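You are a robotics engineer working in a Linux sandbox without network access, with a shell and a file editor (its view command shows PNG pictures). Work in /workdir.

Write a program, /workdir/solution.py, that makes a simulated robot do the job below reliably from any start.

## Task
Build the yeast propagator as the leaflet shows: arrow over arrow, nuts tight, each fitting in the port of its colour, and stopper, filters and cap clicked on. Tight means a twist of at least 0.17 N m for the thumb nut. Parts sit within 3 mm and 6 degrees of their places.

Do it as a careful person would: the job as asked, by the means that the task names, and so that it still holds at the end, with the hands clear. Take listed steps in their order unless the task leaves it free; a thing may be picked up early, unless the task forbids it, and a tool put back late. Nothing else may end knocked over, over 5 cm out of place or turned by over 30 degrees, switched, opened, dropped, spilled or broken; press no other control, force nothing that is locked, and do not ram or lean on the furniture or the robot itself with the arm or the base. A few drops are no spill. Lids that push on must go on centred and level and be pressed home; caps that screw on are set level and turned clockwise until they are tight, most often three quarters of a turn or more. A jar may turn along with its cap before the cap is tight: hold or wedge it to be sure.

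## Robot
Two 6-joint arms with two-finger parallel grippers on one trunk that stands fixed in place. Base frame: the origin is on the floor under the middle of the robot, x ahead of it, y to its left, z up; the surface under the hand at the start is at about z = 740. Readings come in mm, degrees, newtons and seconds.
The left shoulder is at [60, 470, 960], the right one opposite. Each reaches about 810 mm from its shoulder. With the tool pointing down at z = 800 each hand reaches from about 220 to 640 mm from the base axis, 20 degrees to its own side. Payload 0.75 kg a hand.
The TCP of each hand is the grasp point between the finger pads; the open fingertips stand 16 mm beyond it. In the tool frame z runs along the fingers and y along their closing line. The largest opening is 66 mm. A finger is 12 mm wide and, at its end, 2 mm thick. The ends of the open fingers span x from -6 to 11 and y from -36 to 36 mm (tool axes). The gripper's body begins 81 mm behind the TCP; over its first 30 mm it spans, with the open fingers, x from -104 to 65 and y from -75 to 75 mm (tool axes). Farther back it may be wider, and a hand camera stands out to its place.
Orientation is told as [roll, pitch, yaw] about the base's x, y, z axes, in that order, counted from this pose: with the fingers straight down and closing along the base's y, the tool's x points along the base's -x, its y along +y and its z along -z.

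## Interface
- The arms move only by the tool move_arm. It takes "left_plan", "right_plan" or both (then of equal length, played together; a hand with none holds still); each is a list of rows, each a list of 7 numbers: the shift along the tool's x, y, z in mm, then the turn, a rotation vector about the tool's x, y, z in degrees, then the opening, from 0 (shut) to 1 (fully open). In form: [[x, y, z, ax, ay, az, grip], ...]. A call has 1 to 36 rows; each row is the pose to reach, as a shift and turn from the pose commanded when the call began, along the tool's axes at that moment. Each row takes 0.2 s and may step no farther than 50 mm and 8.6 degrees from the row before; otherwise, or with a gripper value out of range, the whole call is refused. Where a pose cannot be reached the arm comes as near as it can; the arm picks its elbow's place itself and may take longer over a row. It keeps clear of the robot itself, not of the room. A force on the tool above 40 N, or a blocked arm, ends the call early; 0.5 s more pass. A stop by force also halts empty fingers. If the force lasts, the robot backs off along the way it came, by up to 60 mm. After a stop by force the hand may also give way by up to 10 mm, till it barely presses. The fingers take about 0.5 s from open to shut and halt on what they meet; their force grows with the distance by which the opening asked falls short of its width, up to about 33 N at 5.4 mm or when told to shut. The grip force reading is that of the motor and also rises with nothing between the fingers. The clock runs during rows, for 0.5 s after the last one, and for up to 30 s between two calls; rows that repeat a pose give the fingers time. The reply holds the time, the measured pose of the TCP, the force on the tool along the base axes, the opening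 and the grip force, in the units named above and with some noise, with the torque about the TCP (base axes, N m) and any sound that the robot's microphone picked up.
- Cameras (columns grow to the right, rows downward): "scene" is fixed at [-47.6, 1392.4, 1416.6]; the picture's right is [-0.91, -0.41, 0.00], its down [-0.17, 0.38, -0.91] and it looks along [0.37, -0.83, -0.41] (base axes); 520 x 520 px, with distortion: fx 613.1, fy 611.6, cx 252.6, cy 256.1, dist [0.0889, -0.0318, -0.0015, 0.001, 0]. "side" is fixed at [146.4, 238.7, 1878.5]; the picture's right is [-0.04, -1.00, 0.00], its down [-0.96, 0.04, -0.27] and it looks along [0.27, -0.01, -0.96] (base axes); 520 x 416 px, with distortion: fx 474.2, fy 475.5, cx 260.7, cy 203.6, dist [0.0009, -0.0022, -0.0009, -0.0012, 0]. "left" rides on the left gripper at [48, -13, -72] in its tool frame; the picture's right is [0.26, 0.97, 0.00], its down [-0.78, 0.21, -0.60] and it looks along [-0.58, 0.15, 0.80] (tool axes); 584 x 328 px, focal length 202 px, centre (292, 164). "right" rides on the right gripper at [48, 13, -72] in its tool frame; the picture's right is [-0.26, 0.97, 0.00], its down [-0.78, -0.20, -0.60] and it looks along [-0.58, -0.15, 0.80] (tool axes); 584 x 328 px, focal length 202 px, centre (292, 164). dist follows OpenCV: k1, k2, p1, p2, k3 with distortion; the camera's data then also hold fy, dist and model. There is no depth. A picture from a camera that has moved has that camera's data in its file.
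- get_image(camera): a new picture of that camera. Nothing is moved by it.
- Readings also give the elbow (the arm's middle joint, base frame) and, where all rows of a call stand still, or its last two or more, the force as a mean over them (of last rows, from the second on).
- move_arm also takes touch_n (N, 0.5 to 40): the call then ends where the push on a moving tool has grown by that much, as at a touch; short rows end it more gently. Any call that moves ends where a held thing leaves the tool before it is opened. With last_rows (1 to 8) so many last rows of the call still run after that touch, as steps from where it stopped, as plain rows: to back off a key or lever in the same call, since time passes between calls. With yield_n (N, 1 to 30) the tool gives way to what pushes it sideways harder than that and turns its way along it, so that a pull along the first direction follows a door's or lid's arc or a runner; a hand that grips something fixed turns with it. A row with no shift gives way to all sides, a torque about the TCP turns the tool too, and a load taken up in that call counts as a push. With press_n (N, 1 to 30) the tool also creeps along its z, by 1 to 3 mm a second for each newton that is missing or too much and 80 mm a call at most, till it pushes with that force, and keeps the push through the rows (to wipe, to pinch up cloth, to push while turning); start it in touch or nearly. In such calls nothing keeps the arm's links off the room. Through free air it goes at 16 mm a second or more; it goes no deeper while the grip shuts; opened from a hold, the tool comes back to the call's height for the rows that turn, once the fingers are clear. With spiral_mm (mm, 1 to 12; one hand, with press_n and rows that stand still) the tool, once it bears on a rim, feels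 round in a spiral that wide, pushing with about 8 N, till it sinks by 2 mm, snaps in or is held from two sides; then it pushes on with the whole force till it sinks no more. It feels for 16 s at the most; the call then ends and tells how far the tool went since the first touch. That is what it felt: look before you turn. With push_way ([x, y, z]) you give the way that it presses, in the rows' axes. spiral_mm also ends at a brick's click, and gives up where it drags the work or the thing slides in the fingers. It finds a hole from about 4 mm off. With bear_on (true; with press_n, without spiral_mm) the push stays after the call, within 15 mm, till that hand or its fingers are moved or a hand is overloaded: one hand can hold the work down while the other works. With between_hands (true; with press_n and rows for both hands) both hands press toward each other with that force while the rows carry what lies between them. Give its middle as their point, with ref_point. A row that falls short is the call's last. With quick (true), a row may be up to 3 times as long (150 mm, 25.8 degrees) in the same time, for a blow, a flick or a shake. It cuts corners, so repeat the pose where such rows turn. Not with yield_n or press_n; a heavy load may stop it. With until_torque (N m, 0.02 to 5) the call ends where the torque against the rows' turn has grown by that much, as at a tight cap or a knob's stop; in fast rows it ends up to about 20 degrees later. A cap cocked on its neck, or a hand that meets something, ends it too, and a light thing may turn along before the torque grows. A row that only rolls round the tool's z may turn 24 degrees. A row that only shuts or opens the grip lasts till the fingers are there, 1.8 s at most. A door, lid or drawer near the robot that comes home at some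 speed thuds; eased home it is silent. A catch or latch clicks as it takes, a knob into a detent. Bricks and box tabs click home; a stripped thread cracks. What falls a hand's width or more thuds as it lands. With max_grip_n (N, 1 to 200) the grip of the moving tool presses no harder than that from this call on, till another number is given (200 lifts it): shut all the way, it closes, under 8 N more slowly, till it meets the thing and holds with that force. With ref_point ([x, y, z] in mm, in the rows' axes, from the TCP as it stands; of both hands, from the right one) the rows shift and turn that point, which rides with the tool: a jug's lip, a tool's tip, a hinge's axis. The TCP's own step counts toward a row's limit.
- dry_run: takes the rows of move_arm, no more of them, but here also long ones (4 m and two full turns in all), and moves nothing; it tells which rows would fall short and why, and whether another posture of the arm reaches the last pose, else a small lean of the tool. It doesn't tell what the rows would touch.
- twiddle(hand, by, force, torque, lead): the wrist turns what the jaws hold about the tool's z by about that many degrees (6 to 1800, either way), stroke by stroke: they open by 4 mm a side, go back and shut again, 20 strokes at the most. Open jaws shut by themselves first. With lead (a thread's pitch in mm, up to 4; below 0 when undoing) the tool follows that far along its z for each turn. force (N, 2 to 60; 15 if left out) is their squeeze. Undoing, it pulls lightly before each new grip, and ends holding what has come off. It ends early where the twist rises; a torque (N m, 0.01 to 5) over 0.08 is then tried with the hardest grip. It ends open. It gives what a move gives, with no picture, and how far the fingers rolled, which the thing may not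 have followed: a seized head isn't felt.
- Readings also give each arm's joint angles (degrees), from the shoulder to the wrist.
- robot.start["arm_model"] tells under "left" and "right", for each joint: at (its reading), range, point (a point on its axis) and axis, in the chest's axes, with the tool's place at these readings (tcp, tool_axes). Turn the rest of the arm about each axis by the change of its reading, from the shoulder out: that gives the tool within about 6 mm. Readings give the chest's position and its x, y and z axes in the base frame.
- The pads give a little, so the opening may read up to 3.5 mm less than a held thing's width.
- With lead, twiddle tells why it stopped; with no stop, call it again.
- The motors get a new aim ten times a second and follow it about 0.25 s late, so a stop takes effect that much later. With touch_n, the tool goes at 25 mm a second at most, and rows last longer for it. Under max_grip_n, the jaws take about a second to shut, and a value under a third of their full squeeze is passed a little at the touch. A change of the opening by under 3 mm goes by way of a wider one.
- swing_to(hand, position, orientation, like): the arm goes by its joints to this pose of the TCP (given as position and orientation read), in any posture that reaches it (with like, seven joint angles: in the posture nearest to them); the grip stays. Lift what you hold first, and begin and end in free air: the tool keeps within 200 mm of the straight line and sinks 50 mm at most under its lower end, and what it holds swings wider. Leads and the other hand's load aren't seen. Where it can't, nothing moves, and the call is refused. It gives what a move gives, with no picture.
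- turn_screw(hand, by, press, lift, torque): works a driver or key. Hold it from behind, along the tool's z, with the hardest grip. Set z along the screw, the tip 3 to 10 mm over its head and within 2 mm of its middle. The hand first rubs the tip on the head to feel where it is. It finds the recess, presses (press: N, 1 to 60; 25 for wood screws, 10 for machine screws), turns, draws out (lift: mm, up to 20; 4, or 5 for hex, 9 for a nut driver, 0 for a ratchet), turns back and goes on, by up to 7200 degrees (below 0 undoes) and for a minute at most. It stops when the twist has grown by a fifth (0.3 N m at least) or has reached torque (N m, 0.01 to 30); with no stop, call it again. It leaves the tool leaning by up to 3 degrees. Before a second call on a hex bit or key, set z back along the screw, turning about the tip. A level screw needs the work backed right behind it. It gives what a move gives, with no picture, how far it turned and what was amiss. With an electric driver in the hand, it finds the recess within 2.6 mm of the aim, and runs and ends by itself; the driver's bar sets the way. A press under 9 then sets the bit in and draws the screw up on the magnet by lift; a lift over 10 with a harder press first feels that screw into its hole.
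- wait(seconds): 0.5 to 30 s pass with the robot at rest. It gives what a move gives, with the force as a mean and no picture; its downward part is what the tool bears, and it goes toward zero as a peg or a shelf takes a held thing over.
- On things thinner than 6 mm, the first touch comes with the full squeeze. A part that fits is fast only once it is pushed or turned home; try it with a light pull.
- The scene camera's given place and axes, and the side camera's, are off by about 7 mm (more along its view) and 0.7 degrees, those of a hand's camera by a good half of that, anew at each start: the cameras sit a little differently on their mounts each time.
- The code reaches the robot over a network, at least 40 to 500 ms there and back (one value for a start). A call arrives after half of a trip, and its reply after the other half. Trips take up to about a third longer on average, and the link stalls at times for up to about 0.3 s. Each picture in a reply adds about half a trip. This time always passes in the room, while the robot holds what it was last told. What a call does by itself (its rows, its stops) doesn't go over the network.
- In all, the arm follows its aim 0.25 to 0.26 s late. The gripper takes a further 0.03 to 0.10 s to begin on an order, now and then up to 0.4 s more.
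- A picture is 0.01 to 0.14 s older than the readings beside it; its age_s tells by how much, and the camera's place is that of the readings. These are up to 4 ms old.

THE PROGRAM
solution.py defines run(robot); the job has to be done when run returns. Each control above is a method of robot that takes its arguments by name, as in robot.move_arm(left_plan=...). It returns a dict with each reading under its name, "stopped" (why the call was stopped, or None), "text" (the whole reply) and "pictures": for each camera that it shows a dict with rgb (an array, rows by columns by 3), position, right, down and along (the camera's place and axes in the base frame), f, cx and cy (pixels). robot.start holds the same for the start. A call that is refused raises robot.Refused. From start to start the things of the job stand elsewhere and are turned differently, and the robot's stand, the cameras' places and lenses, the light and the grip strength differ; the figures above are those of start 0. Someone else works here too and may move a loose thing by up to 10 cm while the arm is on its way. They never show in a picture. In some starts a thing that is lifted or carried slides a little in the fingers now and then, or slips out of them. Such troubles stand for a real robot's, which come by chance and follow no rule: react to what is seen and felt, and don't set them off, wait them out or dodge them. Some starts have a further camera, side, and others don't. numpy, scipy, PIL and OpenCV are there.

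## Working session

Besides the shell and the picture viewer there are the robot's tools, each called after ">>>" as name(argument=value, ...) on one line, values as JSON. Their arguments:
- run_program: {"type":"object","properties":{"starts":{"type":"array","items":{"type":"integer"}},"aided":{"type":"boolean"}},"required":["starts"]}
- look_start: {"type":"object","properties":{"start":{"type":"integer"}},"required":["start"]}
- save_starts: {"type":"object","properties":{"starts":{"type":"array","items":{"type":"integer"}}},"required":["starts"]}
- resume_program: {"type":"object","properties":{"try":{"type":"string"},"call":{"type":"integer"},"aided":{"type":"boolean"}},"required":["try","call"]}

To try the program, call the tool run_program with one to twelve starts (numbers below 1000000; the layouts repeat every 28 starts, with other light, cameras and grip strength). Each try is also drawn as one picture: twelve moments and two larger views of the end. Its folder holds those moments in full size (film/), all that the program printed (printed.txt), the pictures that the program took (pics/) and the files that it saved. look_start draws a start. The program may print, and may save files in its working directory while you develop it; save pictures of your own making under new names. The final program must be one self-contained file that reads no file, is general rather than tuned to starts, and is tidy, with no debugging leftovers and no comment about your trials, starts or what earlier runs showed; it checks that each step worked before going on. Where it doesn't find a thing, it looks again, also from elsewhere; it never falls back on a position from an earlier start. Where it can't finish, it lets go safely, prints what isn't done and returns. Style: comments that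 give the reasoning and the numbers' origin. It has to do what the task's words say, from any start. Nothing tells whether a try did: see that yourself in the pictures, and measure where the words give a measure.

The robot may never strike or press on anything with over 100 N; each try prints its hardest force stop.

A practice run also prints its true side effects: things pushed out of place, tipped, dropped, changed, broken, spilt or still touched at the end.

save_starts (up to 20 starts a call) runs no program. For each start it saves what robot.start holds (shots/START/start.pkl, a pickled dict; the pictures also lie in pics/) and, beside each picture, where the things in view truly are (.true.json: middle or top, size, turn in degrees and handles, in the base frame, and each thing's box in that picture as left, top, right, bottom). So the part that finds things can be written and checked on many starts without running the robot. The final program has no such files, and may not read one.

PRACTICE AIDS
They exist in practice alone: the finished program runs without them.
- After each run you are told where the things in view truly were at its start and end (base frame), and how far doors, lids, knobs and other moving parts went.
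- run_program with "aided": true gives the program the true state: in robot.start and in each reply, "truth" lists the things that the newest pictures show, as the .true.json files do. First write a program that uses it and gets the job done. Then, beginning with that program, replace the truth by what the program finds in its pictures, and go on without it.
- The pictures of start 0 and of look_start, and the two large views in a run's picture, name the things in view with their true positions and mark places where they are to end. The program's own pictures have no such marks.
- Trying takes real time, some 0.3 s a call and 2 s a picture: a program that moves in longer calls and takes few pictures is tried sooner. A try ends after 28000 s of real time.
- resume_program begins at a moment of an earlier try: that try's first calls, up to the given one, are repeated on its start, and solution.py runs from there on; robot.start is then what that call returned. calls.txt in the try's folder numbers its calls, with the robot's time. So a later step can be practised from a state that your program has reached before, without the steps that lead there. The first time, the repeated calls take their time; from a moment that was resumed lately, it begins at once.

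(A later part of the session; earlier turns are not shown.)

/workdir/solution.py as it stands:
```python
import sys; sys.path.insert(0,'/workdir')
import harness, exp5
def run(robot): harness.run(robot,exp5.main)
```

```bash
cd /workdir && cat src/g_rig.py src/h_hands.py
```

```text
# ---------------------------------------------------------------------------- the table

# The rack's slots: part, shape, colour of its head, height of that colour, length under the head.
RACKED = (('acidity probe', PROBE, 'red', 123, 95), ('oxygen probe', PROBE, 'blue', 123, 95),
          ('temperature probe', PROBE, 'green', 123, 95), ('air pipe', PIPE, None, 0, 98),
          ('sample pipe', PIPE, 'yellow', 119, 98), ('condenser', CONDENSER, 'purple', 155, 22))
# In the order in which they are looked for: the large and plain ones first.
LOOSE = (('head plate', PLATE), ('stand', STAND), ('gasket', GASKET), ('rack', RACK), ('baffle cage', CAGE),
         ('vessel', VESSEL), ('nut 1', NUT), ('nut 2', NUT), ('nut 3', NUT), ('exhaust filter', EXHAUST_FILTER),
         ('cap', CAP), ('stopper', STOPPER), ('air filter', AIR_FILTER), ('impeller 1', IMPELLER), ('impeller 2', IMPELLER))
# Poses for the first look round: x, y, z, heading, tilt. They turn every joint, to show its offset.
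SURVEY = dict(
    left=((330, 330, 1060, 0, 0), (330, 300, 1100, -30, -15), (290, 600, 1050, 10, 0), (440, 520, 1020, 0, 0),
          (400, 420, 1010, 70, 0), (420, 330, 1020, -80, 0), (420, 280, 1020, 25, 20), (440, 180, 1030, 0, 10),
          (400, 60, 1010, -50, 15), (300, 100, 1010, -20, 0)),
    right=((300, -300, 1030, 10, 0), (430, -250, 1010, 0, 10), (520, -150, 1010, 15, 20), (420, -80, 1010, -10, 15),
           (380, -180, 1000, 100, 0), (330, 0, 1000, 70, 15), (380, -100, 1000, -40, 0), (290, -120, 1040, 20, 0),
           (320, -200, 1100, 45, -15)))
PARKED = dict(left=hand((290, 520, 1080), 10), right=hand((290, -330, 1080), 30))


class Rig:
    """Both arms and the parts on the table: finding them, and moving among them."""

    def __init__(self, robot):
        self.robot, self.world = robot, World()
        self.left, self.right = Arm(self, 'left'), Arm(self, 'right')
        self.both = self.left, self.right
        self.reply = robot.start
        self.parts = {}
        for name, shape in LOOSE:
            self.parts[name] = Thing(self.world, name, shape, None, np.eye(4), spread())
        for slot, (name, shape, _, _, length) in enumerate(RACKED):
            self.parts[name] = Thing(self.world, name, shape, self.parts['rack'],
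                                     pose((slot * SLOT_PITCH, 0, RACK_TOP - length)), spread(0.3, 0, 0.3, 0))
        self.stand = self.parts['stand']

    def call(self, name, **arguments):
        self.reply = getattr(self.robot, name)(**arguments)
        self.note()
        return self.reply

    def note(self):
        for arm in self.world.arms:
            arm.note(self.reply)

    def look(self, arms, *wary):
        """Takes pictures and learns from them. Gives the share of the first wary thing's edges
        that match."""
        views = [arm.snap() for arm in arms]
        keep(self, (views, wary))  # DEBUG
        shares = study(views, wary)
        log('look', ''.join(a.side[0] for a in arms), ' '.join(f'{t.name}:{s:.2f}' for t, s in shares.items() if t in wary or s < .4))  # DEBUG
        return shares.get(wary[0], 0.0) if wary else 0.0

    def riders(self, thing):
        """All parts that sit on a thing."""
        return [r for t in self.parts.values() if t.parent is thing for r in [t] + self.riders(t)]

    def locate(self, plan, thing, near=None):
        if thing.shape is RACK:
            heads = [(slot, colour, height) for slot, (name, _, colour, height, _) in enumerate(RACKED) if colour]
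            looks = [ring(colour, height, 0, 6, 1 / len(heads), at=(slot * SLOT_PITCH, 0)) for slot, colour, height in heads]
        else:
            looks = LOOKS[thing.shape]
        found = plan.locate(thing, looks, self.riders(thing), near)
        if found:
            thing.play = spread(0, 3 * any(r[5].any() for r in looks), 4, 0)
        return found

    def survey(self):
        """Looks all over the table, calibrates the arms and finds the parts."""
        views = []
        for arm in (self.right, self.left):
            arm.swing(PARKED[arm.side])
        for arm in (self.left, self.right):
            for x, y, z, heading, tilt in SURVEY[arm.side]:
                arm.move(hand((x, y, z), heading, tilt), rest=2)
                views.append(arm.snap())
            arm.move(PARKED[arm.side])
        keep(self, views)  # DEBUG
        self.calibrate(views)

    def calibrate(self, views):
        for arm in self.world.arms:
            own = [view for view in views if view.arm is arm]
            balance(arm, own)
            for view in own[:4]:
                view.recall()
                view.fit(arm.tips)
        agree(self.world, views)
        rough = self.world.cov.copy()
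        plan = Plan(views)
        missing = [name for name, _ in LOOSE if not self.locate(plan, self.parts[name])]
        # Now that all edges are paired, everything is learnt once more from all of them together.
        self.world.cov = rough
        for thing in self.world.things:
            thing.doubt(thing.play / 4)
        for view in views:
            view.recall()
            study([view])
        self.note()
        return missing

    # ------------------------------------------------------------------------ keeping clear

    def obstacles(self, arm, skip=()):
        """Points on everything that the arm's gripper and load must not touch."""
        other = self.left if arm is self.right else self.right
        solids = [(t.shape, t.pose) for t in self.world.things if t is not arm.held and t not in skip]
        solids += other.gripper(other.pose, other.width) + [(LENS, other.pose)]
        return np.vstack([carry(T, shape.skin) for shape, T in solids])

    @staticmethod
    def clearance(arm, T, width, points, load=None):
        """The least gap between the gripper at pose T, with a load, and the points or the table."""
        solids = arm.gripper(T, width) + [(LENS, T)] + ([(load.shape, T @ load.local)] if load else [])
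        least = 50.0
        for shape, P in solids:
            near = points[norm(points - carry(P, shape.middle), axis=1) < shape.size + least]
            least = min(least, shape.gaps(carry(inverse(P), near)).min(initial=least))
        return least

    def travel(self, arm, goal):
        """Goes to a pose, rising on the way as far as it takes to clear everything."""
        start, points = arm.pose, self.obstacles(arm)
        gap = functools.partial(self.clearance, arm, width=max(arm.width, arm.opening), points=points, load=arm.held)
        needed = min(20, gap(start) - 2, gap(goal) - 2)
        best = None
        for height in [0, *np.arange(min(start[2, 3], goal[2, 3]) + 30, 1200, 30)]:
            up, over = (self.raised(arm, T, height) if T[2, 3] < height else T for T in (start, goal))
            least = min(map(gap, arm.line(start, up, 25) + arm.arc(up, over, 25) + arm.line(over, goal, 25)))
            if best is None or least > best[0]:
                best = least, up, over
            if least >= needed:
                break
        least, up, over = best
        log('travel', arm.side, height, round(needed), round(least))  # DEBUG
        if least < min(needed, 3) - 3:
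            raise Trouble(f'the {arm.side} arm finds no free way')
        arm.follow(arm.line(start, up) + arm.arc(up, over) + [over] + arm.line(over, goal), rest=2)
        if arm.held is None and least > 8:
            arm.unloaded = (arm.unloaded + arm.learnt) / 2

    @staticmethod
    def raised(arm, T, height):
        """The pose at another height, drawn in towards the shoulder until the arm reaches it."""
        T = placed(T, (*T[:2, 3], height))
        for _ in range(40):
            if arm.reaches(T):
                break
            T = shifted(T, polar(-5, arm.azimuth(T[:3, 3])))
        return T


# ---------------------------------------------------------------------------- handling parts

class Hold:
    """A way to hold an upright part: at a height on its axis, or on its rim at a radius, with the
    fingertips reaching depth beyond that point. width is the part's thickness there."""

    def __init__(self, height, depth, width, tilts, radius=0.0, rolling=False):
        self.height, self.depth, self.width, self.tilts, self.radius = height, depth, width, tilts, radius
        self.opening = width + 12
        # On the pads' middle line, or for rolling on the axis of the last joint.
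        self.point = np.array([0 if rolling else 3.5 - 0.07 * depth, 0, 16 - depth])

    def tool(self, heading, tilt, side=1):
        """The tool's pose in the part's axes."""
        return hand(self.height * Z, heading, tilt) @ pose(side * self.radius * Y - self.point)


STEEP = (0, 10, 18, 25, 32)
HOLDS = {
    VESSEL: Hold(102, 18, 7, (0, 10), radius=65.5), CAGE: Hold(66, 16, 8, (0, 8, 15)),
    IMPELLER: Hold(23, 6.5, 18, (0, 8, 15)), GASKET: Hold(9, 6, 12, (0, 10), radius=63),
    PLATE: Hold(20, 10, 28, STEEP), NUT: Hold(17, 8, 25, STEEP), STOPPER: Hold(20, 6, 17.2, STEEP),
    EXHAUST_FILTER: Hold(21, 8, 38, STEEP), AIR_FILTER: Hold(21, 8, 30, STEEP), CAP: Hold(13, 7, 16.4, STEEP),
    PROBE: Hold(115, 11, 17.8, STEEP[1:]), PIPE: Hold(112, 9, 17.8, STEEP[1:]), CONDENSER: Hold(62, 12, 26.4, STEEP[1:])}
# For a handover the right hand holds a fitting's head low from the side, and the left takes the rest.
GIVING = {PROBE: Hold(106, 6, 17.8, (75, 71)), PIPE: Hold(107.5, 5, 17.8, (73, 70)), CONDENSER: Hold(34, 10, 26.4, (72, 65))}
TAKING = {PROBE: Hold(120, 6, 17.8, (28,)), PIPE: Hold(127.7, 4, 8, (28,)), CONDENSER: Hold(62, 12, 26.4, (28,))}
PERIODS = {PLATE: 360, CAGE: 90, IMPELLER: 60}      # the turn after which a part looks the same


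class Hands(Rig):
    """Picks parts up and puts them down, guided by the cameras."""

    def cost(self, arm, T, lift, width, points):
        """How awkward it is to come down to a tool pose from lift above it."""
        top = shifted(T, lift * Z)
        if not (arm.reaches(T) and arm.reaches(top)):
            return np.inf
        gap = min(self.clearance(arm, shifted(T, h * Z), width, points) for h in (0, 25))
        (q, spare), (q_top, _) = arm.solve(T), arm.solve(top)
        # A straight elbow or wrist makes the arm imprecise.
        return (abs(wrap(heading_of(T) - arm.azimuth(T[:3, 3]))) / 40 + max(0, 9 - gap) ** 2 / 6
                + max(0, 30 - spare) ** 2 / 50 + max(0, 20 - min(abs(q[4]), abs(q_top[4]))) / 3)

    def choose(self, arm, thing, hold, lift, seat=None, drop=0):
        """The best tool pose in the part's axes for lifting it, and for bringing it down to a seat."""
        points = self.obstacles(arm, skip=[thing])
        headings = np.arange(-180, 180, 10)
        period = PERIODS.get(thing.shape, 10)
        options = []
        for tilt, side in itertools.product(hold.tilts, (1, -1) if hold.radius else (1,)):
            tools = [hold.tool(heading, tilt, side) for heading in headings]
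            costs = np.array([self.cost(arm, thing.pose @ T, lift, hold.opening, points) for T in tools])
            if seat is not None and np.isfinite(costs).any():
                there = np.array([self.cost(arm, seat @ T, drop, hold.width + 8, points) for T in tools])
                costs += np.min([np.roll(there, k // 10) for k in range(0, 360, period)], 0)
            penalty = abs(tilt - hold.tilts[0]) / 10
            options.append((costs.min() + penalty, tools[costs.argmin()]))
            if min(o[0] for o in options) < penalty + 1:
                break
        log('choose', arm.side, thing.name, [o[0] for o in options])  # DEBUG
        return min(options, key=lambda o: o[0])

    def close(self, arm, thing, hold):
        """Shuts the fingers, and hangs the part on the tool if they have met it."""
        arm.grip(0, rest=4)
        log('closed', arm.side, thing.name, arm.width, self.reply[arm.side + '_grasp_force'], 'at', carry(inverse(arm.pose) @ thing.pose, hold.height * Z) - hold.point)  # DEBUG
        if not hold.width - 4.5 < arm.width < hold.width + 1.5:
            raise Trouble(f'the fingers closed to {arm.width} mm on the {thing.name}')
        # The pads turn the part's axis square to their closing line and centre it between them.
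        local = inverse(arm.pose) @ thing.pose
        point = carry(local, hold.height * Z)
        local = pose(turn=X * np.arcsin(local[1, 2]) / RAD * np.sign(local[2, 2])) @ shifted(local, -point)
        point[1] = np.sign(point[1]) * hold.radius
        pads = arm.pose @ pose(hold.point)
        if thing.shape is VESSEL:   # it swings until its wall, 4 mm inside the flange, meets a fingertip
            local, point = spin(X, 10 * np.sign(point[1])) @ shifted(local, point - hold.point), hold.point
        thing.attach(arm.tool, spread(), arm.pose @ shifted(local, point))
        rim = hold.radius > 0
        thing.doubt(thing.about(pads, (2 if rim else 0.3, 1, 1 if rim else 0.3, 0.7, 0.5 if rim else 0.15, 0.7)))
        thing.play = thing.about(pads, (3 if rim else 0.5, 5, 2 if rim else 0.5, 3, 0.5, 4))
        arm.held, arm.hold, arm.firm = thing, hold, arm.width

    def take(self, arm, thing, hold, tool, lift):
        """Grips a part at a tool pose in its axes, and lifts it."""
        arm.opening = hold.opening
        for height in (70, 25):
            above = shifted(thing.pose @ tool, height * Z)
            self.travel(arm, above if arm.reaches(above) else self.raised(arm, above, above[2, 3]))
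            if self.look([arm], thing) < MATCH:
                raise Trouble(f'the {thing.name} is not where it was')
        arm.settle(thing.pose @ tool, 1.5, 1.5)
        self.close(arm, thing, hold)
        arm.move(shifted(arm.pose, lift * Z), 15)
        self.look([arm], thing)

    def hand_over(self, thing):
        """Passes a fitting from the right hand to the left. They face each other, since their bodies
        would meet in any other pose."""
        left, right, hold = self.left, self.right, TAKING[thing.shape]
        tool = inverse(thing.local)
        yaw = 90 - heading_of(tool)
        self.travel(right, pose((340, 0, TABLE + 50 + (76 if thing.shape is CONDENSER else 0)), Z * yaw) @ tool)
        self.look([right], thing)
        tool = hold.tool(heading_of(inverse(thing.local)) + 180, hold.tilts[0])
        left.opening, points = hold.opening, self.obstacles(left, skip=[thing])
        for _ in range(6):      # leaves the right fingers room, as far as the head's length allows
            if self.clearance(left, thing.pose @ tool, hold.width, points) < 0.5:
                tool = shifted(tool, 0.5 * Z)
        for back in (50, 18):
            self.travel(left, thing.pose @ tool @ pose(-back * Z))
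            self.look(self.both, thing)
        left.settle(thing.pose @ tool, 1.0, 0.8)
        self.look(self.both, thing)
        self.close(left, thing, hold)
        right.held = None
        right.grip(hold.opening + 6)
        right.move(right.pose @ pose(-50 * Z), 20)
        self.look(self.both, thing)

    def watch(self, height):
        """Points the right camera at the stand from the side, to see a height above the table."""
        arm, centre = self.right, self.stand.pose[:3, 3]
        azimuth = arm.azimuth(centre)
        for away in range(160, 330, 10):
            T = hand(centre - polar(away, azimuth) + (height + 45) * Z, azimuth + 10, 50)
            if arm.reaches(T) and self.clearance(arm, T, OPEN, self.obstacles(arm)) > 25:
                break
        log('watch', away)  # DEBUG
        arm.opening = OPEN
        self.travel(arm, T)

    def park(self, arm):
        if norm((arm.pose - PARKED[arm.side])[:3, 3]) > 30:
            self.travel(arm, PARKED[arm.side])

    def turned_seat(self, arm, parent, local, drop):
        """Of the poses in which the held part looks the same on its seat, the handiest."""
        thing, points = arm.held, self.obstacles(arm)
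        seats = [local @ spin(Z, yaw) for yaw in range(0, 360, PERIODS.get(thing.shape, 10))]
        costs = [self.cost(arm, parent.pose @ seat @ inverse(thing.local), drop, arm.width + 8, points) for seat in seats]
        log('seat', thing.name, min(costs))  # DEBUG
        return seats[np.argmin(costs)]

    @staticmethod
    def over(arm, parent, seat, height):
        """The tool's pose that holds its part at a height over a seat."""
        return parent.pose @ shifted(seat, height * Z) @ inverse(arm.held.local)

    @staticmethod
    def offset(thing, parent, seat):
        """A part's pose relative to its seat."""
        return inverse(parent.pose @ seat) @ thing.pose

    def report(self, thing, parent, seat):  # DEBUG
        T = self.offset(thing, parent, seat); e = thing.effect(thing.pose[:3, 3]) - parent.effect(thing.pose[:3, 3])  # DEBUG
        log('OFFSET', thing.name, T[:3, 3], turn_of(T), 'sd', np.sqrt(np.diag(e @ self.world.cov @ e.T)), 'w', self.left.width)  # DEBUG

    def let_go(self, arm, parent, back):
        thing = arm.held
        arm.grip(arm.hold.width + 9, rest=2)
        thing.attach(parent, spread(1, 1, 1, 1))
        arm.held = None
        arm.move(shifted(arm.pose, back * Z), 15)

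    def free_spot(self, thing):
        """A place on the table, clear of other things, that both hands reach."""
        points = np.vstack([carry(t.pose, t.shape.skin) for t in self.world.things if t is not thing])
        spots = np.mgrid[290:400:15, -30:170:15, TABLE:TABLE + 1].reshape(3, -1).T
        gaps = np.array([norm(points[:, :2] - spot[:2], axis=1).min() for spot in spots])
        far = np.max([norm(spots - self.left.shoulder, axis=1), norm(spots - self.right.shoulder, axis=1) - 60], 0)
        return pose(spots[(gaps.clip(0, 65) - far / 5).argmax()])

    def set_down(self, arm):
        """Stands the held part on the table where both hands reach it."""
        thing, table = arm.held, Frame(World(), None, np.eye(4), spread())
        seat = self.turned_seat(arm, table, self.free_spot(thing), 45)
        self.travel(arm, self.over(arm, table, seat, 25))
        self.look([arm], thing)
        arm.come_down(self.over(arm, table, seat, 6))
        arm.move(self.over(arm, table, seat, -1.5), 3, learn=False)
        self.let_go(arm, None, 45)
        thing.attach(None, spread(0, 1, 1, 0), placed(seat, (*thing.pose[:2, 3], TABLE)))
        thing.play = spread(0, 3, 4, 0)
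        self.look([arm], thing)
```

```bash
cd /workdir && cat src/i_job.py harness.py exp4.py lg build.py
```

```text
# ---------------------------------------------------------------------------- the job

class Step:
    """A part's seat on another part. mouth is the height over the seat at which the two first meet.
    At early the fingers can go no deeper, and the part slides the rest. push is the force that
    sends it home, fit how far off the middle it may enter, and top the height from which it comes."""

    def __init__(self, name, onto, at, mouth, yaw=0.0, early=0.0, push=0.0, fit=0.6, clicks=False, top=None):
        self.name, self.onto, self.seat, self.mouth = name, onto, pose(at, yaw * Z), mouth
        self.early, self.push, self.fit, self.clicks = early, push, fit, clicks
        self.drop = (top or mouth + 15) - early


THREAD = 5.2        # a nut slides down its stud to this height over the plate; the pitch is 1 mm
BODY = (Step('vessel', 'stand', 34 * Z, 11, fit=0.8, top=135),
        Step('baffle cage', 'stand', 39 * Z, 100, yaw=45, fit=1.0),
        Step('impeller 1', 'baffle cage', 12 * Z, 66, yaw=-15, early=16),
        Step('impeller 2', 'baffle cage', 40 * Z, 38, yaw=-15),
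        Step('gasket', 'stand', 131 * Z, 12, early=4, fit=0.8),
        Step('head plate', 'stand', 143 * Z, 20))
NUTS = tuple(Step(f'nut {k + 1}', 'head plate', stud + (5.2 + THREAD) * Z, 8, push=4) for k, stud in enumerate(STUDS))
FITTINGS = (Step('sample pipe', 'head plate', PORTS['yellow'] - 84 * Z, 98, push=10, fit=1.2),
            Step('air pipe', 'head plate', PORTS['white'] - 84 * Z, 98, push=10, fit=1.2),
            Step('stopper', 'head plate', PORTS['black'] + 3 * Z, 11, push=12, clicks=True),
            Step('temperature probe', 'head plate', PORTS['green'] - 81 * Z, 95, push=10),
            Step('oxygen probe', 'head plate', PORTS['blue'] - 81 * Z, 95, push=10),
            Step('acidity probe', 'head plate', PORTS['red'] - 81 * Z, 95, push=10),
            Step('condenser', 'head plate', 6 * Z, 22, push=10),
            Step('cap', 'sample pipe', 120 * Z, 11, push=12, clicks=True),
            Step('air filter', 'air pipe', 120 * Z, 11, push=12, clicks=True),
            Step('exhaust filter', 'condenser', 72.4 * Z, 11, push=12, clicks=True))
ROLLING, SWINGING = Hold(16, 9, 25, (0,), rolling=True), Hold(17, 8, 25, (20, 30))


class Job(Hands):
    """The leaflet's steps, each with its checks."""

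    def __init__(self, robot):
        super().__init__(robot)
        self.done, self.lost = [], set()

    def fetch(self, step):
        """Takes a part with the left hand, or with the right one where the left can't get at it."""
        thing, left, right = self.parts[step.name], self.left, self.right
        hold, racked = HOLDS[thing.shape], thing.parent is self.parts['rack']
        lift = RACK_TOP + 12 - thing.local[2, 3] if racked else 45
        seat = self.parts[step.onto].pose @ shifted(step.seat, step.early * Z)
        if norm(thing.middle - right.pose[:3, 3]) < 330 or thing.middle[1] < 100:
            self.park(right)
        cost, tool = self.choose(left, thing, hold, lift, seat, step.drop)
        if cost > 8:
            self.park(left)
            giving = GIVING.get(thing.shape, hold)
            other_cost, other_tool = self.choose(right, thing, giving, lift, None if racked else self.free_spot(thing), 45)
            if other_cost + 4 < cost:
                return self.take(right, thing, giving, other_tool, lift)
        if np.isinf(cost):
            raise Trouble(f'neither hand reaches the {thing.name}')
        self.take(left, thing, hold, tool, lift)

    def pass_on(self, thing):
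        if thing.shape in GIVING:
            self.hand_over(thing)
        else:
            self.set_down(self.right)

    def align(self, step, seat):
        """Brings the held part just over the mouth, until both cameras show it in line."""
        arm, thing, parent = self.left, self.parts[step.name], self.parts[step.onto]
        self.travel(arm, self.over(arm, parent, seat, step.mouth + 25))
        self.watch(max(150, (parent.pose @ seat)[2, 3] + step.mouth + 10 - TABLE))
        for height in (10, 4, 4, 4, 4, 4, 4):
            if self.look(self.both, thing, parent) < MATCH:
                raise Trouble(f'the {thing.name} does not show in the fingers')
            self.report(thing, parent, seat)  # DEBUG
            off = self.offset(thing, parent, seat)
            if off[2, 3] < step.mouth + 7 and norm(off[:2, 3]) < step.fit and lean(off) < 1.2:
                return
            arm.come_down(self.over(arm, parent, seat, step.mouth + height))

    def insert(self, step):
        """Lowers the held part onto its seat, presses it home and lets go."""
        arm, thing, parent = self.left, self.parts[step.name], self.parts[step.onto]
        seat = self.turned_seat(arm, parent, shifted(step.seat, step.early * Z), step.drop)
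        seat = shifted(seat, -step.early * Z)

        def lower(height, pace):
            arm.move(self.over(arm, parent, seat, height), pace, learn=False)
            self.report(thing, parent, seat)  # DEBUG
            return self.offset(thing, parent, seat)[2, 3]

        self.align(step, seat)
        if lower(step.mouth - 8, 4) > step.mouth - 2.5 and not step.clicks:
            self.look(self.both, thing)  # DEBUG
            lower(step.mouth + 10, 8)
            raise Trouble(f'the {thing.name} does not enter')
        lower(step.early or -2, 8)
        clicked = False
        for force in (step.push, 1.6 * step.push, 2.3 * step.push) if step.push else ():
            clicked = 'click' in arm.press(force, thing.pose[:3, 3])['text']
            self.report(thing, parent, seat)  # DEBUG
            if clicked or not step.clicks:
                break
        self.look(self.both, thing)  # DEBUG
        self.report(thing, parent, seat)  # DEBUG
        self.let_go(arm, parent, 40)
        thing.attach(parent, spread(0.5, 2, 1, 1.5), parent.pose @ seat)
        thing.play = spread(2, 3, 2, 5)
        share = self.look(self.both, thing)
        self.report(thing, parent, seat)  # DEBUG
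        off = self.offset(thing, parent, seat)
        if share < MATCH or norm(off[:3, 3]) > 3 or lean(off) > 4:
            log('DOUBT', thing.name)  # DEBUG
        thing.play = spread(1, 0, 1, 1)
        self.done.append(step.name)

    def mount(self, step):
        thing = self.parts[step.name]
        while step.name not in self.done:
            if thing is self.left.held:
                self.insert(step)
            elif thing is self.right.held:
                self.pass_on(thing)
            elif thing in self.lost:
                self.search(thing)
            else:
                self.fetch(step)
            keep(self, step.name)  # DEBUG

    # ------------------------------------------------------------------------ the nuts

    def stroke(self, nut):
        """Tool poses, 5 degrees apart, of the widest clockwise stroke round a nut."""
        arm, points, runs = self.left, self.obstacles(self.left, skip=[nut]), []
        upright = placed(nut.parent.pose, nut.pose[:3, 3])
        middle = arm.azimuth(nut.middle) - turn_of(upright)[2]
        for hold, span in ((ROLLING, 150), (SWINGING, 80)):
            for tilt in hold.tilts:
                tools = [upright @ hold.tool(middle - k, tilt) for k in range(-span, span + 1, 5)]
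                runs += [list(run) for fits, run in itertools.groupby(
                    tools, lambda T: arm.reaches(T, 18) and self.clearance(arm, T, hold.opening, points) > 3) if fits]
        if max(map(len, runs), default=0) < 8:
            raise Trouble(f'the hand has no room to turn {nut.name}')
        return max(runs, key=len)

    def run_down(self, nut, turns):
        """Spins a nut down its stud by so many turns."""
        arm, tools, sunk = self.left, self.stroke(nut), 0.0
        skip = 4 if len(tools) > 40 else 3
        log('stroke', nut.name, len(tools) * 5, lean(tools[0]))  # DEBUG
        arm.opening = SWINGING.opening
        self.travel(arm, shifted(tools[0], 25 * Z))
        self.look([arm], nut)
        tools = self.stroke(nut)
        arm.settle(tools[0], 1.2, 1.5)
        while True:
            count = min(len(tools) - 1, int(np.ceil((turns - sunk) * 72)))
            picks = np.linspace(0, count, count // skip + 2).round().astype(int)
            arm.grip(0, rest=3)
            reply = arm.follow([shifted(tools[k], -(sunk + k / 72 + 1.5) * Z) for k in picks[1:]], learn=False, quick=True)
            log('ran', sunk, 'twist', self.twist(reply), 'w', arm.width)  # DEBUG
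            sunk += count / 72
            arm.grip(SWINGING.opening, rest=2)
            if sunk >= turns:
                break
            arm.follow([shifted(tools[k], -sunk * Z) for k in picks[-2::-1]], learn=False, quick=True)
        arm.move(shifted(arm.pose, 25 * Z), 15)
        nut.local = shifted(nut.local, -sunk * Z)
        self.look([arm], nut)
        self.report(nut, nut.parent, placed(nut.local, (*nut.local[:2, 3], 5.2)))  # DEBUG

    def twist(self, reply):
        arm = self.left
        along = -np.dot(reply['left_wrist_torque'], arm.pose[:3, 2])
        return along / -arm.pose[2, 2], turn_of(inverse(arm.reading(reply)) @ arm.command)[2]

    def tighten(self, nut, force, limit):
        arm, tools = self.left, self.stroke(nut)
        arm.opening = SWINGING.opening
        self.travel(arm, shifted(tools[0], 25 * Z))
        self.look([arm], nut)
        tools = self.stroke(nut)
        arm.settle(tools[0], 1.2, 1.5)
        high = 0
        for stroke in range(8):
            arm.grip(0, rest=4, max_grip_n=force)
            k = 0
            while k < len(tools) - 1 and high < 5:
                k = min(k + (4 if high == 0 else 1), len(tools) - 1)
                twist, lag = self.twist(arm.follow([tools[k]], learn=False, rest=2, quick=True))
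                log('tighten', nut.name, stroke, k * 5, 'twist', twist, 'lag', lag, 'G', self.reply['left_grasp_force'])
                high += (twist > 0.16) + 4 * (twist > limit)
            arm.grip(SWINGING.opening, rest=2, max_grip_n=200)
            if high >= 5:
                break
            arm.follow(tools[::-3] + tools[:1], learn=False, quick=True)
        arm.move(shifted(arm.pose, 25 * Z), 15)
        self.look([arm], nut)
        self.report(nut, nut.parent, placed(nut.local, (*nut.local[:2, 3], 5.2)))  # DEBUG

    def build(self):
        for step in BODY:
            self.mount(step)
        for step in NUTS:
            if step.name not in self.done:
                self.mount(step)
                self.park(self.right)
                self.run_down(self.parts[step.name], THREAD - 0.4)
                keep(self, 'run down')  # DEBUG
        if 'tight' not in self.done:
            for step, force in zip(NUTS, (12, 18, 200)):
                self.tighten(self.parts[step.name], force, 0.45)
            self.done.append('tight')
            keep(self, 'tight')  # DEBUG
        for step in FITTINGS:
            self.mount(step)
        self.park(self.right)
        self.park(self.left)
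"""Development wrapper: logs, snapshots and checkpoints around core."""
import os,sys,io,pickle,time,traceback,json,types
os.environ.setdefault('OMP_NUM_THREADS','1')
import numpy as np, cv2
import core as c
cv2.setNumThreads(1)
np.set_printoptions(precision=2,suppress=True,linewidth=220)
def names():
    d={id(v):k for k,v in vars(c).items() if isinstance(v,c.Shape)}
    return d
class P(pickle.Pickler):
    N=None
    def persistent_id(s,o):
        if isinstance(o,c.Shape): return ('shape',names()[id(o)])
        if isinstance(o,Proxy): return ('robot',)
        if isinstance(o,np.ndarray) and o.ndim==3 and o.shape[0]>200 and o.shape[2]==3:
            return ('png',cv2.imencode('.png',o)[1].tobytes()) if o.dtype==np.uint8 else ('none',)
class U(pickle.Unpickler):
    robot=None
    def persistent_load(s,p):
        if p[0]=='shape': return getattr(c,p[1])
        if p[0]=='robot': return s.robot
        if p[0]=='png': return cv2.imdecode(np.frombuffer(p[1],np.uint8),cv2.IMREAD_UNCHANGED)
def dump(o,f):
    with open(f,'wb') as h: P(h).dump(o)
def load(f,robot=None):
    with open(f,'rb') as h:
        u=U(h); u.robot=robot; return u.load()
def fmt(a):
    if isinstance(a,(float,np.floating)): return f'{a:.2f}'
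    if isinstance(a,(list,tuple)): return '['+' '.join(map(fmt,a))+']'
    return str(a)
class Proxy:
    def __init__(s,robot,n=0):
        s.r=robot; s.n=n; s.start=robot.start; s.Refused=robot.Refused; s.f=open('log.txt','a'); s.t=0; s.calls=[]; s.t0=time.time()
    def log(s,*a): s.f.write(f'{s.n:4d} '+' '.join(map(fmt,a))+'\n'); s.f.flush()
    def __getattr__(s,name):
        def call(**kw):
            try: o=getattr(s.r,name)(**kw)
            except s.Refused as e:
                s.log('REFUSED',name,e); s.n+=1; raise
            s.n+=1; s.t=o.get('t',s.t)
            s.calls.append((s.n,name,kw,dict({k:v for k,v in o.items() if k!='pictures'},real=time.time()-s.t0,cpu=time.process_time())))
            extra=[l for l in o.get('text','').split('\n') if l and not l.startswith(('t:','left_','right_','chest','left joints','right joints'))] if name!='get_image' else []
            if extra: s.log('TEXT',name,' | '.join(extra)[:400])
            return o
        return call
def run(robot,main,resume=None):
    os.makedirs('snap',exist_ok=True)
    px=Proxy(robot,resume[1] if resume else 0)
    c.log=px.log
    def keep(rig,what):
        if isinstance(what,str):
            px.log('CHECKPOINT',what,'t',px.t,'real',round(time.time()-px.t0)); dump(rig,f'snap/ck{px.n:04d}.pkl')
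        else: dump((rig,what),f'snap/{px.n:04d}.pkl')
    c.keep=keep
    f=resume and f'/workdir/runs/{resume[0]}/snap/ck{resume[1]:04d}.pkl'
    job=load(f,px) if resume and os.path.exists(f) else None
    try: main(px,job)
    except Exception:
        px.log(traceback.format_exc()); print(traceback.format_exc()[-90:])
    finally:
        px.log('END t',px.t,'real',round(time.time()-px.t0)); pickle.dump(px.calls,open('calls.pkl','wb'))
import core as c
def main(robot,job):
    if job is None:
        job=c.Job(robot); job.survey(); c.keep(job,'survey')
    else: job.reply=robot.start
    job.build()
#!/bin/bash
# lg run [from] [to] : compact log
f=$(ls -d /workdir/runs/$1*/ | head -1)log.txt
awk -v a=${2:-0} -v b=${3:-99999} '($1+0>=a && $1+0<=b) || ($1+0==0 && b==99999)' $f | sed -E "s/ sd \[[^]]*\]//; s/follow (.)[a-z]* \[[^]]*\]/\1/; ${M:+#}s/ way \[[^]]*\] miss \[[^]]*\]//" | sed -E 's/\[ +/[/g; s/  +/ /g; s/ \]/]/g; s/([0-9]\.[0-9])0/\1/g; s/([ [-])0\./\1./g' | cut -c1-${W:-200}
import glob,sys
def source(): return ''.join(open(f).read() for f in sorted(glob.glob('/workdir/src/[a-z]_*.py')))
def final(): return ''.join(l for l in source().splitlines(True) if '# DEBUG' not in l)
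if __name__=='__main__':
    open('/workdir/core.py','w').write(source())
    if 'final' in sys.argv: open('/workdir/solution.py','w').write(final())
```

```bash
cd /workdir && cat solution.py exp5.py && ls runs && ./lg 021_start8 270 520
```

```text
import sys; sys.path.insert(0,'/workdir')
import harness, exp5
def run(robot): harness.run(robot,exp5.main)
import core as c, numpy as np
from core import *
def main(robot,job):
    job=Job(robot); arm=job.left
    arm.swing(PARKED['left'])
    G=hand((490,200,935),-30,0); arm.move(shifted(G,20*Z)); arm.move(G)
    def raw(): return (np.array(job.reply['left_joint angles'])*arm.signs)[[0,1,3,4,5,6]]
    for name,j,step,first in (('q1',0,.03,.8),('q6',5,.1,1.5),('q4',3,.08,1.5),('q5',4,.08,1.5),('q3',2,.08,2),('q2',1,.04,2)):
        q=arm.joints(arm.command,0); e=np.eye(6)[j]; q=q+first*e
        arm.play([q]*2); q0=arm.chain.q; r0=raw(); out=[]; oth=[]
        for k in range(1,19):
            arm.play([q+k*step*e]); out.append((arm.chain.q-q0)[j]); oth.append(abs(np.delete(arm.chain.q-q0,j)).max())
        c.log(name,step,np.array(out)); c.log('   others',np.array(oth),'end',arm.chain.q-q0,raw()-r0)
    # one big step against many small ones, there and back
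    for n in (1,1,8,8):
        q=arm.joints(arm.command,0); out=[]
        for rep in range(3):
            for d in (np.array([1.,2.5,2.5,1.5,-1.5,1.5]),):
                arm.play([q-d]*2); a=arm.chain.q-q+d
                arm.play([q-d+d*s for s in np.linspace(0,1,n+1)[1:]]+[q]); c.log('rows',n,'back',a,'fwd',arm.chain.q-q)
002_start1
004_start0
005_start0
006_start0
007_start0
008_start0
008_start1
008_start10
008_start12
008_start2
008_start22
008_start23
008_start24
008_start26
008_start3
008_start7
008_start8
009_start0
010_start0
011_start0
011_start22
011_start7
011_start8
012_start0
013_start0
014_start0
015_start0
016_start0
017_start0
018_start0
019_start0
020_start0
021_start1
021_start26
021_start3
021_start8
022_start26
023_start26
 271 look lr head plate:0.89 stand:0.75
 271 OFFSET head plate [.44 .14 23.3] [.21 .2 .05] w 27.4
 272 l off [.36 .09 1.61] F [13.0 -8.7 -4.1]
 272 OFFSET head plate [.37 .13 13.61] [.08 -.04 .08] w 27.4
 273 l off [.24 .29 2.39] F [8.1 -6.7 5.7]
 273 OFFSET head plate [.36 .21 .37] [-.18 -.3 -.01] w 27.4
 275 look lr head plate:0.89
 275 OFFSET head plate [.54 .12 .83] [-.19 -.01 .05] w 27.4
 277 l off [-.03 .21 .58] F [-9.7 6.9 -1.1]
 279 look lr head plate:0.9
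 279 OFFSET head plate [.41 .09 .91] [-.16 -.01 .33] w 37.0
 279 CHECKPOINT head plate t 421.2 real 349
 279 travel right 0 20 50
 280 r off [-.35 .67 -.6] F [3.8 2.1 1.3]
 280 choose left nut 1 [inf inf inf inf inf]
 280 travel left 0 20 23
 281 l off [-.12 -1.34 .46] F [4.4 .5 3.4]
 281 choose right nut 1 [.19]
 281 travel right 0 20 50
 282 r off [-.97 -1.7 -2.3] F [-3.3 -3.2 .7]
 283 look r nut 1:0.93
 283 travel right 0 8 10
 284 r off [.85 .18 .25] F [.2 -.7 1.3]
 285 look r nut 1:0.95
 286 r off [.19 -.68 -.19] F [-1.1 -.8 1.8]
 287 closed right nut 1 23.7 22.1 at [-1.44 .71 -.51]
 288 r off [-.66 -.22 -1.43] F [.4 .5 -5.3]
 289 look r nut 1:0.79
 289 CHECKPOINT nut 1 t 443.4 real 362
 289 seat nut 1 .12
 289 travel right 819.58 20 32
 290 r off [-1.12 1.47 -.54] F [1.4 1.1 1.8]
 291 look r nut 1:0.88
 292 r off [-.44 .32 .27] F [.1 .2 2.4]
 293 r off [-.43 -.13 1.35] F [.1 -.7 8.7]
 295 r off [-.49 -1.03 -1.86] F [.4 .0 -3.5]
 296 look r nut 1:0.93
 296 CHECKPOINT nut 1 t 454.4 real 371
 296 travel right 0 20 28
 297 r off [-.96 -.32 1.04] F [3.3 1.9 .9]
 297 choose left nut 1 [inf inf 4.86 3.2]
 297 travel left 0 20 25
 298 l off [2.99 -2.61 1.32] F [-1.9 2.5 2.3]
 299 look l nut 1:0.96
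 299 travel left 0 5 7
 300 l off [.88 -.24 -.52] F [-.1 -.2 2.3]
 301 look l nut 1:0.82
 302 l off [.39 -1.45 .52] F [-2.3 4.7 2.4]
 303 l off [.07 -.84 -.27] F [-2.1 2.9 2.0]
 304 closed left nut 1 24.0 21.9 at [1.2 -.05 -.39]
 305 l off [.64 -.24 -1.63] F [.8 .1 -4.3]
 306 look l nut 1:0.82
 306 CHECKPOINT nut 1 t 476.4 real 384
 306 seat nut 1 .01
 306 travel left 928.92 20 21
 307 l off [1.06 1.47 -1.22] F [-9.6 6.0 -1.1]
 307 watch 160
 307 travel right 0 20 50
 308 r off [-.32 .51 .05] F [-3.6 -4.4 -.2]
 310 look lr head plate:0.87 nut 1:0.66
 310 OFFSET nut 1 [-.74 1.48 31.72] [-.34 .11 .13] w 24.0
 311 l off [-.17 1.01 -4.15] F [3.6 -2.0 1.5]
 313 look lr head plate:0.87 nut 1:0.64
 313 OFFSET nut 1 [-1.32 -.53 13.82] [-.65 .53 .23] w 24.0
 314 l off [-.61 .18 -4.2] F [4.7 -2.7 1.4]
 316 look lr head plate:0.87 nut 1:0.66
 316 OFFSET nut 1 [-.31 -.77 7.63] [-.42 .12 .23] w 24.0
 317 l off [.12 -.64 -.54] F [3.1 -2.6 .7]
 319 look lr head plate:0.87 nut 1:0.65
 319 OFFSET nut 1 [.81 -.04 11.5] [-.21 -.06 -.14] w 24.0
 320 l off [-.91 -.49 -5.49] F [5.5 -3.4 .7]
 322 look lr head plate:0.88 impeller 2:0.39 nut 1:0.66
 322 OFFSET nut 1 [.79 -.96 6.59] [-.33 -.1 -.14] w 24.0
 323 l off [-.02 -.04 2.21] F [4.6 -1.7 1.2]
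 325 look lr head plate:0.88 nut 1:0.71
 325 OFFSET nut 1 [.13 .15 14.48] [-.03 -. .23] w 24.0
 326 l off [.07 .42 2.75] F [3.3 -1.3 2.1]
 326 OFFSET nut 1 [-.4 .13 2.75] [.15 -.02 .25] w 24.0
 327 l off [.09 .35 2.03] F [4.2 -2.4 3.2]
 327 OFFSET nut 1 [-.37 .17 .03] [.2 .06 .31] w 24.0
 328 press 4 dq [-.03 -.06 .14 .14 -.18 -.11] F [10.2 -6.0 7.6] at [605.56 148.91 919.89]
 328 OFFSET nut 1 [-.41 .34 .] [.33 .09 .37] w 24.0
 330 look lr nut 1:0.72
 330 OFFSET nut 1 [-.38 .35 .1] [.88 -.29 .33] w 24.0
 332 l off [.21 .66 -1.11] F [-6.7 4.1 -2.1]
 334 look lr nut 1:0.87
 334 OFFSET nut 1 [-.69 -.42 -.05] [-.25 .18 .] w 34.0
 334 CHECKPOINT nut 1 t 508.0 real 419
 334 travel right 0 20 50
 335 r off [-.17 -.17 -.72] F [4.4 2.3 2.0]
 335 stroke nut 1 105 150.04
 335 travel left 0 5 7
 336 l off [-.48 .55 .64] F [-7.6 7.2 -2.1]
 337 look l nut 1:0.83
 338 l off [-.47 1.49 -4.86] F [2.3 -1.5 1.1]
 339 l off [.47 .24 -.09] F [1.1 -1.3 2.1]
 341 l off [-. -1.15 .91] F [-9.2 3.7 .1]
 341 ran .0 twist [-.04 .04] w 23.4
 343 l off [-.95 .63 .1] F [-7.7 7.8 -1.5]
 345 l off [-.01 .11 1.47] F [-9.4 3.3 -.3]
 345 ran .28 twist [-.04 .14] w 24.0
 347 l off [-.8 .1 -.55] F [-7.2 6.3 -.7]
 349 l off [-.12 .22 1.2] F [-9.3 3.9 .1]
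 349 ran .56 twist [-.05 .11] w 24.5
 351 l off [-.6 -.03 .43] F [-8.2 6.8 -.8]
 353 l off [.08 .22 2.04] F [-10.3 4.9 .7]
 353 ran .83 twist [-.09 .05] w 23.9
 355 l off [.19 1.02 .18] F [-7.9 6.9 -.4]
 357 l off [.2 -.77 1.72] F [-9.9 3.9 .2]
 357 ran 1.11 twist [-.12 .05] w 23.6
 359 l off [-.52 .17 -.1] F [-7.4 7.4 -.8]
 361 l off [-.13 .5 1.6] F [-10.4 5.1 1.1]
 361 ran 1.39 twist [-.09 -.05] w 23.9
 363 l off [-.41 .8 .36] F [-7.6 6.7 -1.6]
 365 l off [-. .38 2.07] F [-9.7 3.1 -.1]
 365 ran 1.67 twist [-.05 .15] w 24.1
 367 l off [-.53 .34 .46] F [-9.0 6.8 -.8]
 369 l off [.17 .41 2.34] F [-10.7 3.6 .7]
 369 ran 1.94 twist [-.07 .13] w 24.2
 371 l off [-.04 1.08 .62] F [-8.0 7.9 -.5]
 373 l off [.21 -.01 2.62] F [-10.2 3.5 1.0]
 373 ran 2.22 twist [-.07 -.19] w 23.9
 375 l off [-.21 .51 -.] F [-9.7 7.5 -1.0]
 377 l off [.38 .02 2.04] F [-10.9 5.0 .5]
 377 ran 2.5 twist [-.08 -.13] w 23.6
 379 l off [-.05 .85 .49] F [-7.5 7.5 -1.1]
 381 l off [.2 -.39 1.82] F [-9.5 4.1 .1]
 381 ran 2.78 twist [-.1 -.05] w 23.9
 383 l off [.08 1.01 .06] F [-8.7 7.0 -.7]
 385 l off [.4 -.48 1.86] F [-6.6 1.9 -.3]
 385 ran 3.06 twist [-.03 -.13] w 24.4
 387 l off [-.82 .79 .65] F [-7.6 7.3 -.2]
 389 l off [-.02 .59 2.3] F [-10.9 5.5 -.1]
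 389 ran 3.33 twist [-.11 -.05] w 24.1
 391 l off [-.1 1.26 .5] F [-8.0 7.9 -1.9]
 393 l off [.3 .19 2.07] F [-8.4 3.6 .4]
 393 ran 3.61 twist [-.03 .14] w 23.8
 395 l off [-.79 .75 .2] F [-8.5 6.6 -2.2]
 397 l off [.29 .87 2.58] F [-9.9 4.2 .2]
 397 ran 3.89 twist [-.11 -.03] w 23.6
 399 l off [-.02 1.13 -.13] F [-8.3 7.4 -1.1]
 401 l off [.32 .25 1.96] F [-9.5 3.4 .3]
 401 ran 4.17 twist [-.0 -.01] w 23.8
 403 l off [-.28 .24 .45] F [-5.4 4.4 -.5]
 405 l off [.29 .77 2.23] F [-8.9 4.8 .2]
 405 ran 4.44 twist [-.1 -.03] w 24.2
 407 l off [.08 1.02 .53] F [-8.1 7.5 -.7]
 409 l off [.27 .73 2.14] F [8.2 -5.8 .7]
 409 ran 4.72 twist [-.1 -.51] w 24.4
 411 l off [.56 -.01 -1.93] F [2.0 -.1 -3.0]
 412 look l nut 1:0.88
 412 OFFSET nut 1 [-. -. .54] [. . .] w 37.1
 412 CHECKPOINT run down t 651.4 real 606
 412 choose left nut 2 [inf inf inf inf inf]
 412 travel left 0 4 6
 413 l off [.66 1.53 1.86] F [4.0 .1 2.1]
 413 choose right nut 2 [.14]
 413 travel right 0 20 50
 414 r off [2.34 .85 .7] F [.9 .5 3.4]
 415 look r nut 2:0.92
 415 travel right 0 8 10
 416 r off [1. .38 .77] F [1.1 1.2 1.4]
 417 look r nut 2:0.91
 418 r off [-1.62 -.68 -.19] F [-2.9 -1.2 2.7]
 419 r off [2.01 1.12 1.7] F [.8 .3 2.7]
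 420 r off [1.31 .87 1.28] F [.6 .6 1.4]
 421 closed right nut 2 24.1 21.4 at [1.06 -.04 1.14]
 422 r off [-1.37 -.99 -.97] F [.2 -.1 -3.8]
 423 look r nut 2:0.92
 423 CHECKPOINT nut 2 t 673.1 real 619
 423 seat nut 2 .12
 423 travel right 821.47 20 33
 424 r off [-2.26 -.22 -.89] F [-1.2 -3.3 .8]
 425 look r nut 2:0.88
 426 r off [-1.16 -1.89 -1.01] F [-2.1 -3.3 .9]
 427 r off [-.65 .1 1.15] F [-3.9 -6.5 4.8]
 429 r off [-.26 -1.3 -2.63] F [.2 1.1 -2.9]
 430 look r nut 2:0.95 nut 3:0.37
 430 CHECKPOINT nut 2 t 684.4 real 629
 430 travel right 0 20 28
 431 r off [-1.3 .17 -.64] F [3.0 2.7 1.4]
 431 choose left nut 2 [.07]
 431 travel left 0 20 24
 432 l off [.04 2.24 -.77] F [-3.2 6.2 1.8]
 433 look l nut 2:0.93
 433 travel left 0 8 10
 434 l off [.01 2.72 -2.1] F [.0 .0 1.3]
 435 moved stand .29 .79 [2.82 .19 .] [-. . .]
 435 look l nut 2:0.94
 436 l off [.4 -.2 -1.73] F [.4 -.2 .7]
 437 l off [1.04 -.74 2.] F [.3 -.7 2.0]
 438 l off [-1.02 2.66 -1.54] F [-2.4 4.6 2.4]
 439 closed left nut 2 22.9 21.3 at [-2.77 -.79 -1.57]
 440 l off [.26 -.85 -.18] F [1.9 -3.6 -3.6]
 441 moved stopper .43 .86 [3.06 -5.58 .] [-. -. .]
 441 moved cap .37 .99 [5.22 -7.2 .] [-. -. -.]
 441 look l nut 2:0.9
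 441 CHECKPOINT nut 2 t 708.1 real 643
 441 seat nut 2 .03
 441 travel left 929.55 20 25
 442 l off [-.81 .67 -1.54] F [5.3 -3.4 -2.3]
 442 watch 160
 442 travel right 0 20 50
 443 r off [-.36 1.55 1.76] F [-4.2 -4.5 .7]
 445 look lr head plate:0.87 nut 2:0.79
 445 OFFSET nut 2 [-.65 .12 32.85] [.02 .04 .66] w 22.9
 446 l off [1.02 .14 -.16] F [.0 .5 2.7]
 448 look lr head plate:0.87 nut 2:0.76
 448 OFFSET nut 2 [-.76 .82 17.96] [-.25 .08 .35] w 22.9
 449 l off [.22 .09 .7] F [.2 -.2 3.2]
 451 look lr head plate:0.87 nut 2:0.87
 451 OFFSET nut 2 [-.29 .49 12.7] [.14 -.03 -.16] w 22.9
 452 l off [.26 .32 4.36] F [-1.2 1.8 11.4]
 452 OFFSET nut 2 [-.44 .15 4.36] [.21 .1 -.17] w 22.9
 453 l off [-.27 .77 2.01] F [-.1 1.3 10.3]
 453 OFFSET nut 2 [-.53 -.66 .01] [-.1 .01 -.06] w 22.9
 454 press 4 dq [-.01 -.01 .03 . -.02 -.11] F [1.6 -.9 10.7] at [476.43 219.07 917.67]
 454 OFFSET nut 2 [-.48 -.74 -.09] [-.1 .02 .04] w 22.9
 456 look lr nut 2:0.74
 456 OFFSET nut 2 [-.68 -.87 -.19] [-.43 -.02 .02] w 22.9
 458 l off [.09 -.09 .39] F [1.2 -1.0 -3.3]
 460 look lr nut 2:0.77
 460 OFFSET nut 2 [-.63 -.8 .07] [.19 .02 .01] w 33.9
 460 CHECKPOINT nut 2 t 731.2 real 681
 460 travel right 0 20 50
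 461 r off [.49 -1.59 .1] F [4.0 2.5 .9]
 461 stroke nut 2 305 179.88
 461 travel left 0 6 8
 462 l off [.11 -.1 -1.22] F [3.5 -3.7 1.4]
 463 look l nut 2:0.95
 464 l off [-.22 .25 .9] F [1.2 -.2 2.4]
 467 l off [-.4 -.09 2.22] F [2.9 -1.1 5.1]
 467 ran .0 twist [.07 .28] w 23.1
 470 l off [-.2 -.18 -.97] F [3.0 -2.1 -.6]
 473 l off [-.2 .12 .75] F [-1.1 1.0 -.5]
 473 ran .83 twist [.03 .36] w 23.9
 476 l off [.42 -.64 .21] F [.9 -.3 -.1]
 479 l off [.71 -.06 1.65] F [2.1 -1.0 .8]
 479 ran 1.67 twist [.01 .07] w 23.6
 482 l off [-.1 .11 .78] F [.9 .0 .3]
 485 l off [-.3 .1 2.42] F [-1.3 .8 .5]
 485 ran 2.5 twist [-.01 .27] w 22.9
 488 l off [-.01 .23 1.] F [-1.2 -1.1 -1.1]
 491 l off [-.19 -.09 2.64] F [2.7 -.7 5.2]
 491 ran 3.33 twist [.04 .28] w 23.8
 494 l off [.52 -.45 1.] F [2.1 -1.0 -.4]
 497 l off [-.22 1.2 2.27] F [-4.0 2.1 .1]
 497 ran 4.17 twist [.06 .41] w 23.8
 499 l off [.07 .09 .76] F [.6 -1.0 -2.9]
 500 look l nut 2:0.89
 500 OFFSET nut 2 [-. . .45] [. . .] w 36.9
 500 CHECKPOINT run down t 815.8 real 900
 500 choose left nut 3 [inf inf inf 5.58 3.28]
 500 travel left 955.34 7 22
 501 l off [-2.03 .04 -2.96] F [-1.0 -1.2 2.4]
 502 look l nut 3:0.93
 502 travel left 0 5 7
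 503 l off [-.75 -.07 -.59] F [.1 -.3 2.8]
 504 look l nut 3:0.8
 505 l off [.5 -1.71 1.09] F [-4.4 7.4 1.4]
 506 l off [-.04 -.21 .5] F [-3.4 5.2 2.0]
 507 closed left nut 3 24.0 22.0 at [1.25 .18 .62]
 508 l off [.96 -.89 1.25] F [2.1 -5.3 -3.4]
 509 look l nut 3:0.69
 509 CHECKPOINT nut 3 t 831.2 real 914
 509 seat nut 3 .07
 509 travel left 872.83 20 20
 510 l off [-.14 1.08 -1.1] F [5.5 -5.1 .7]
 510 watch 160
 510 travel right 0 20 26
 511 r off [-.09 -.3 1.85] F [-3.8 -4.0 .7]
 513 moved cap .11 .99 [-3.77 5.09 .] [-. -. -.]
 513 look lr head plate:0.89 nut 3:0.59 impeller 1:0.38
 513 OFFSET nut 3 [-.21 -1.39 32.65] [.21 .34 .07] w 24.0
 514 l off [-.51 .25 -1.27] F [-.2 .5 2.4]
 516 look lr head plate:0.89 nut 3:0.69 impeller 2:0.38 impeller 1:0.33
 516 OFFSET nut 3 [.3 -.52 16.72] [-.04 -.12 .11] w 24.0
 517 l off [.85 .19 1.04] F [.6 -.5 2.6]
 519 look lr head plate:0.89 nut 3:0.74 impeller 2:0.33
 519 OFFSET nut 3 [-1.13 .17 13.13] [-.04 .17 .15] w 24.0
 520 l off [-.38 -.18 -.31] F [.8 -1.0 1.7]
```

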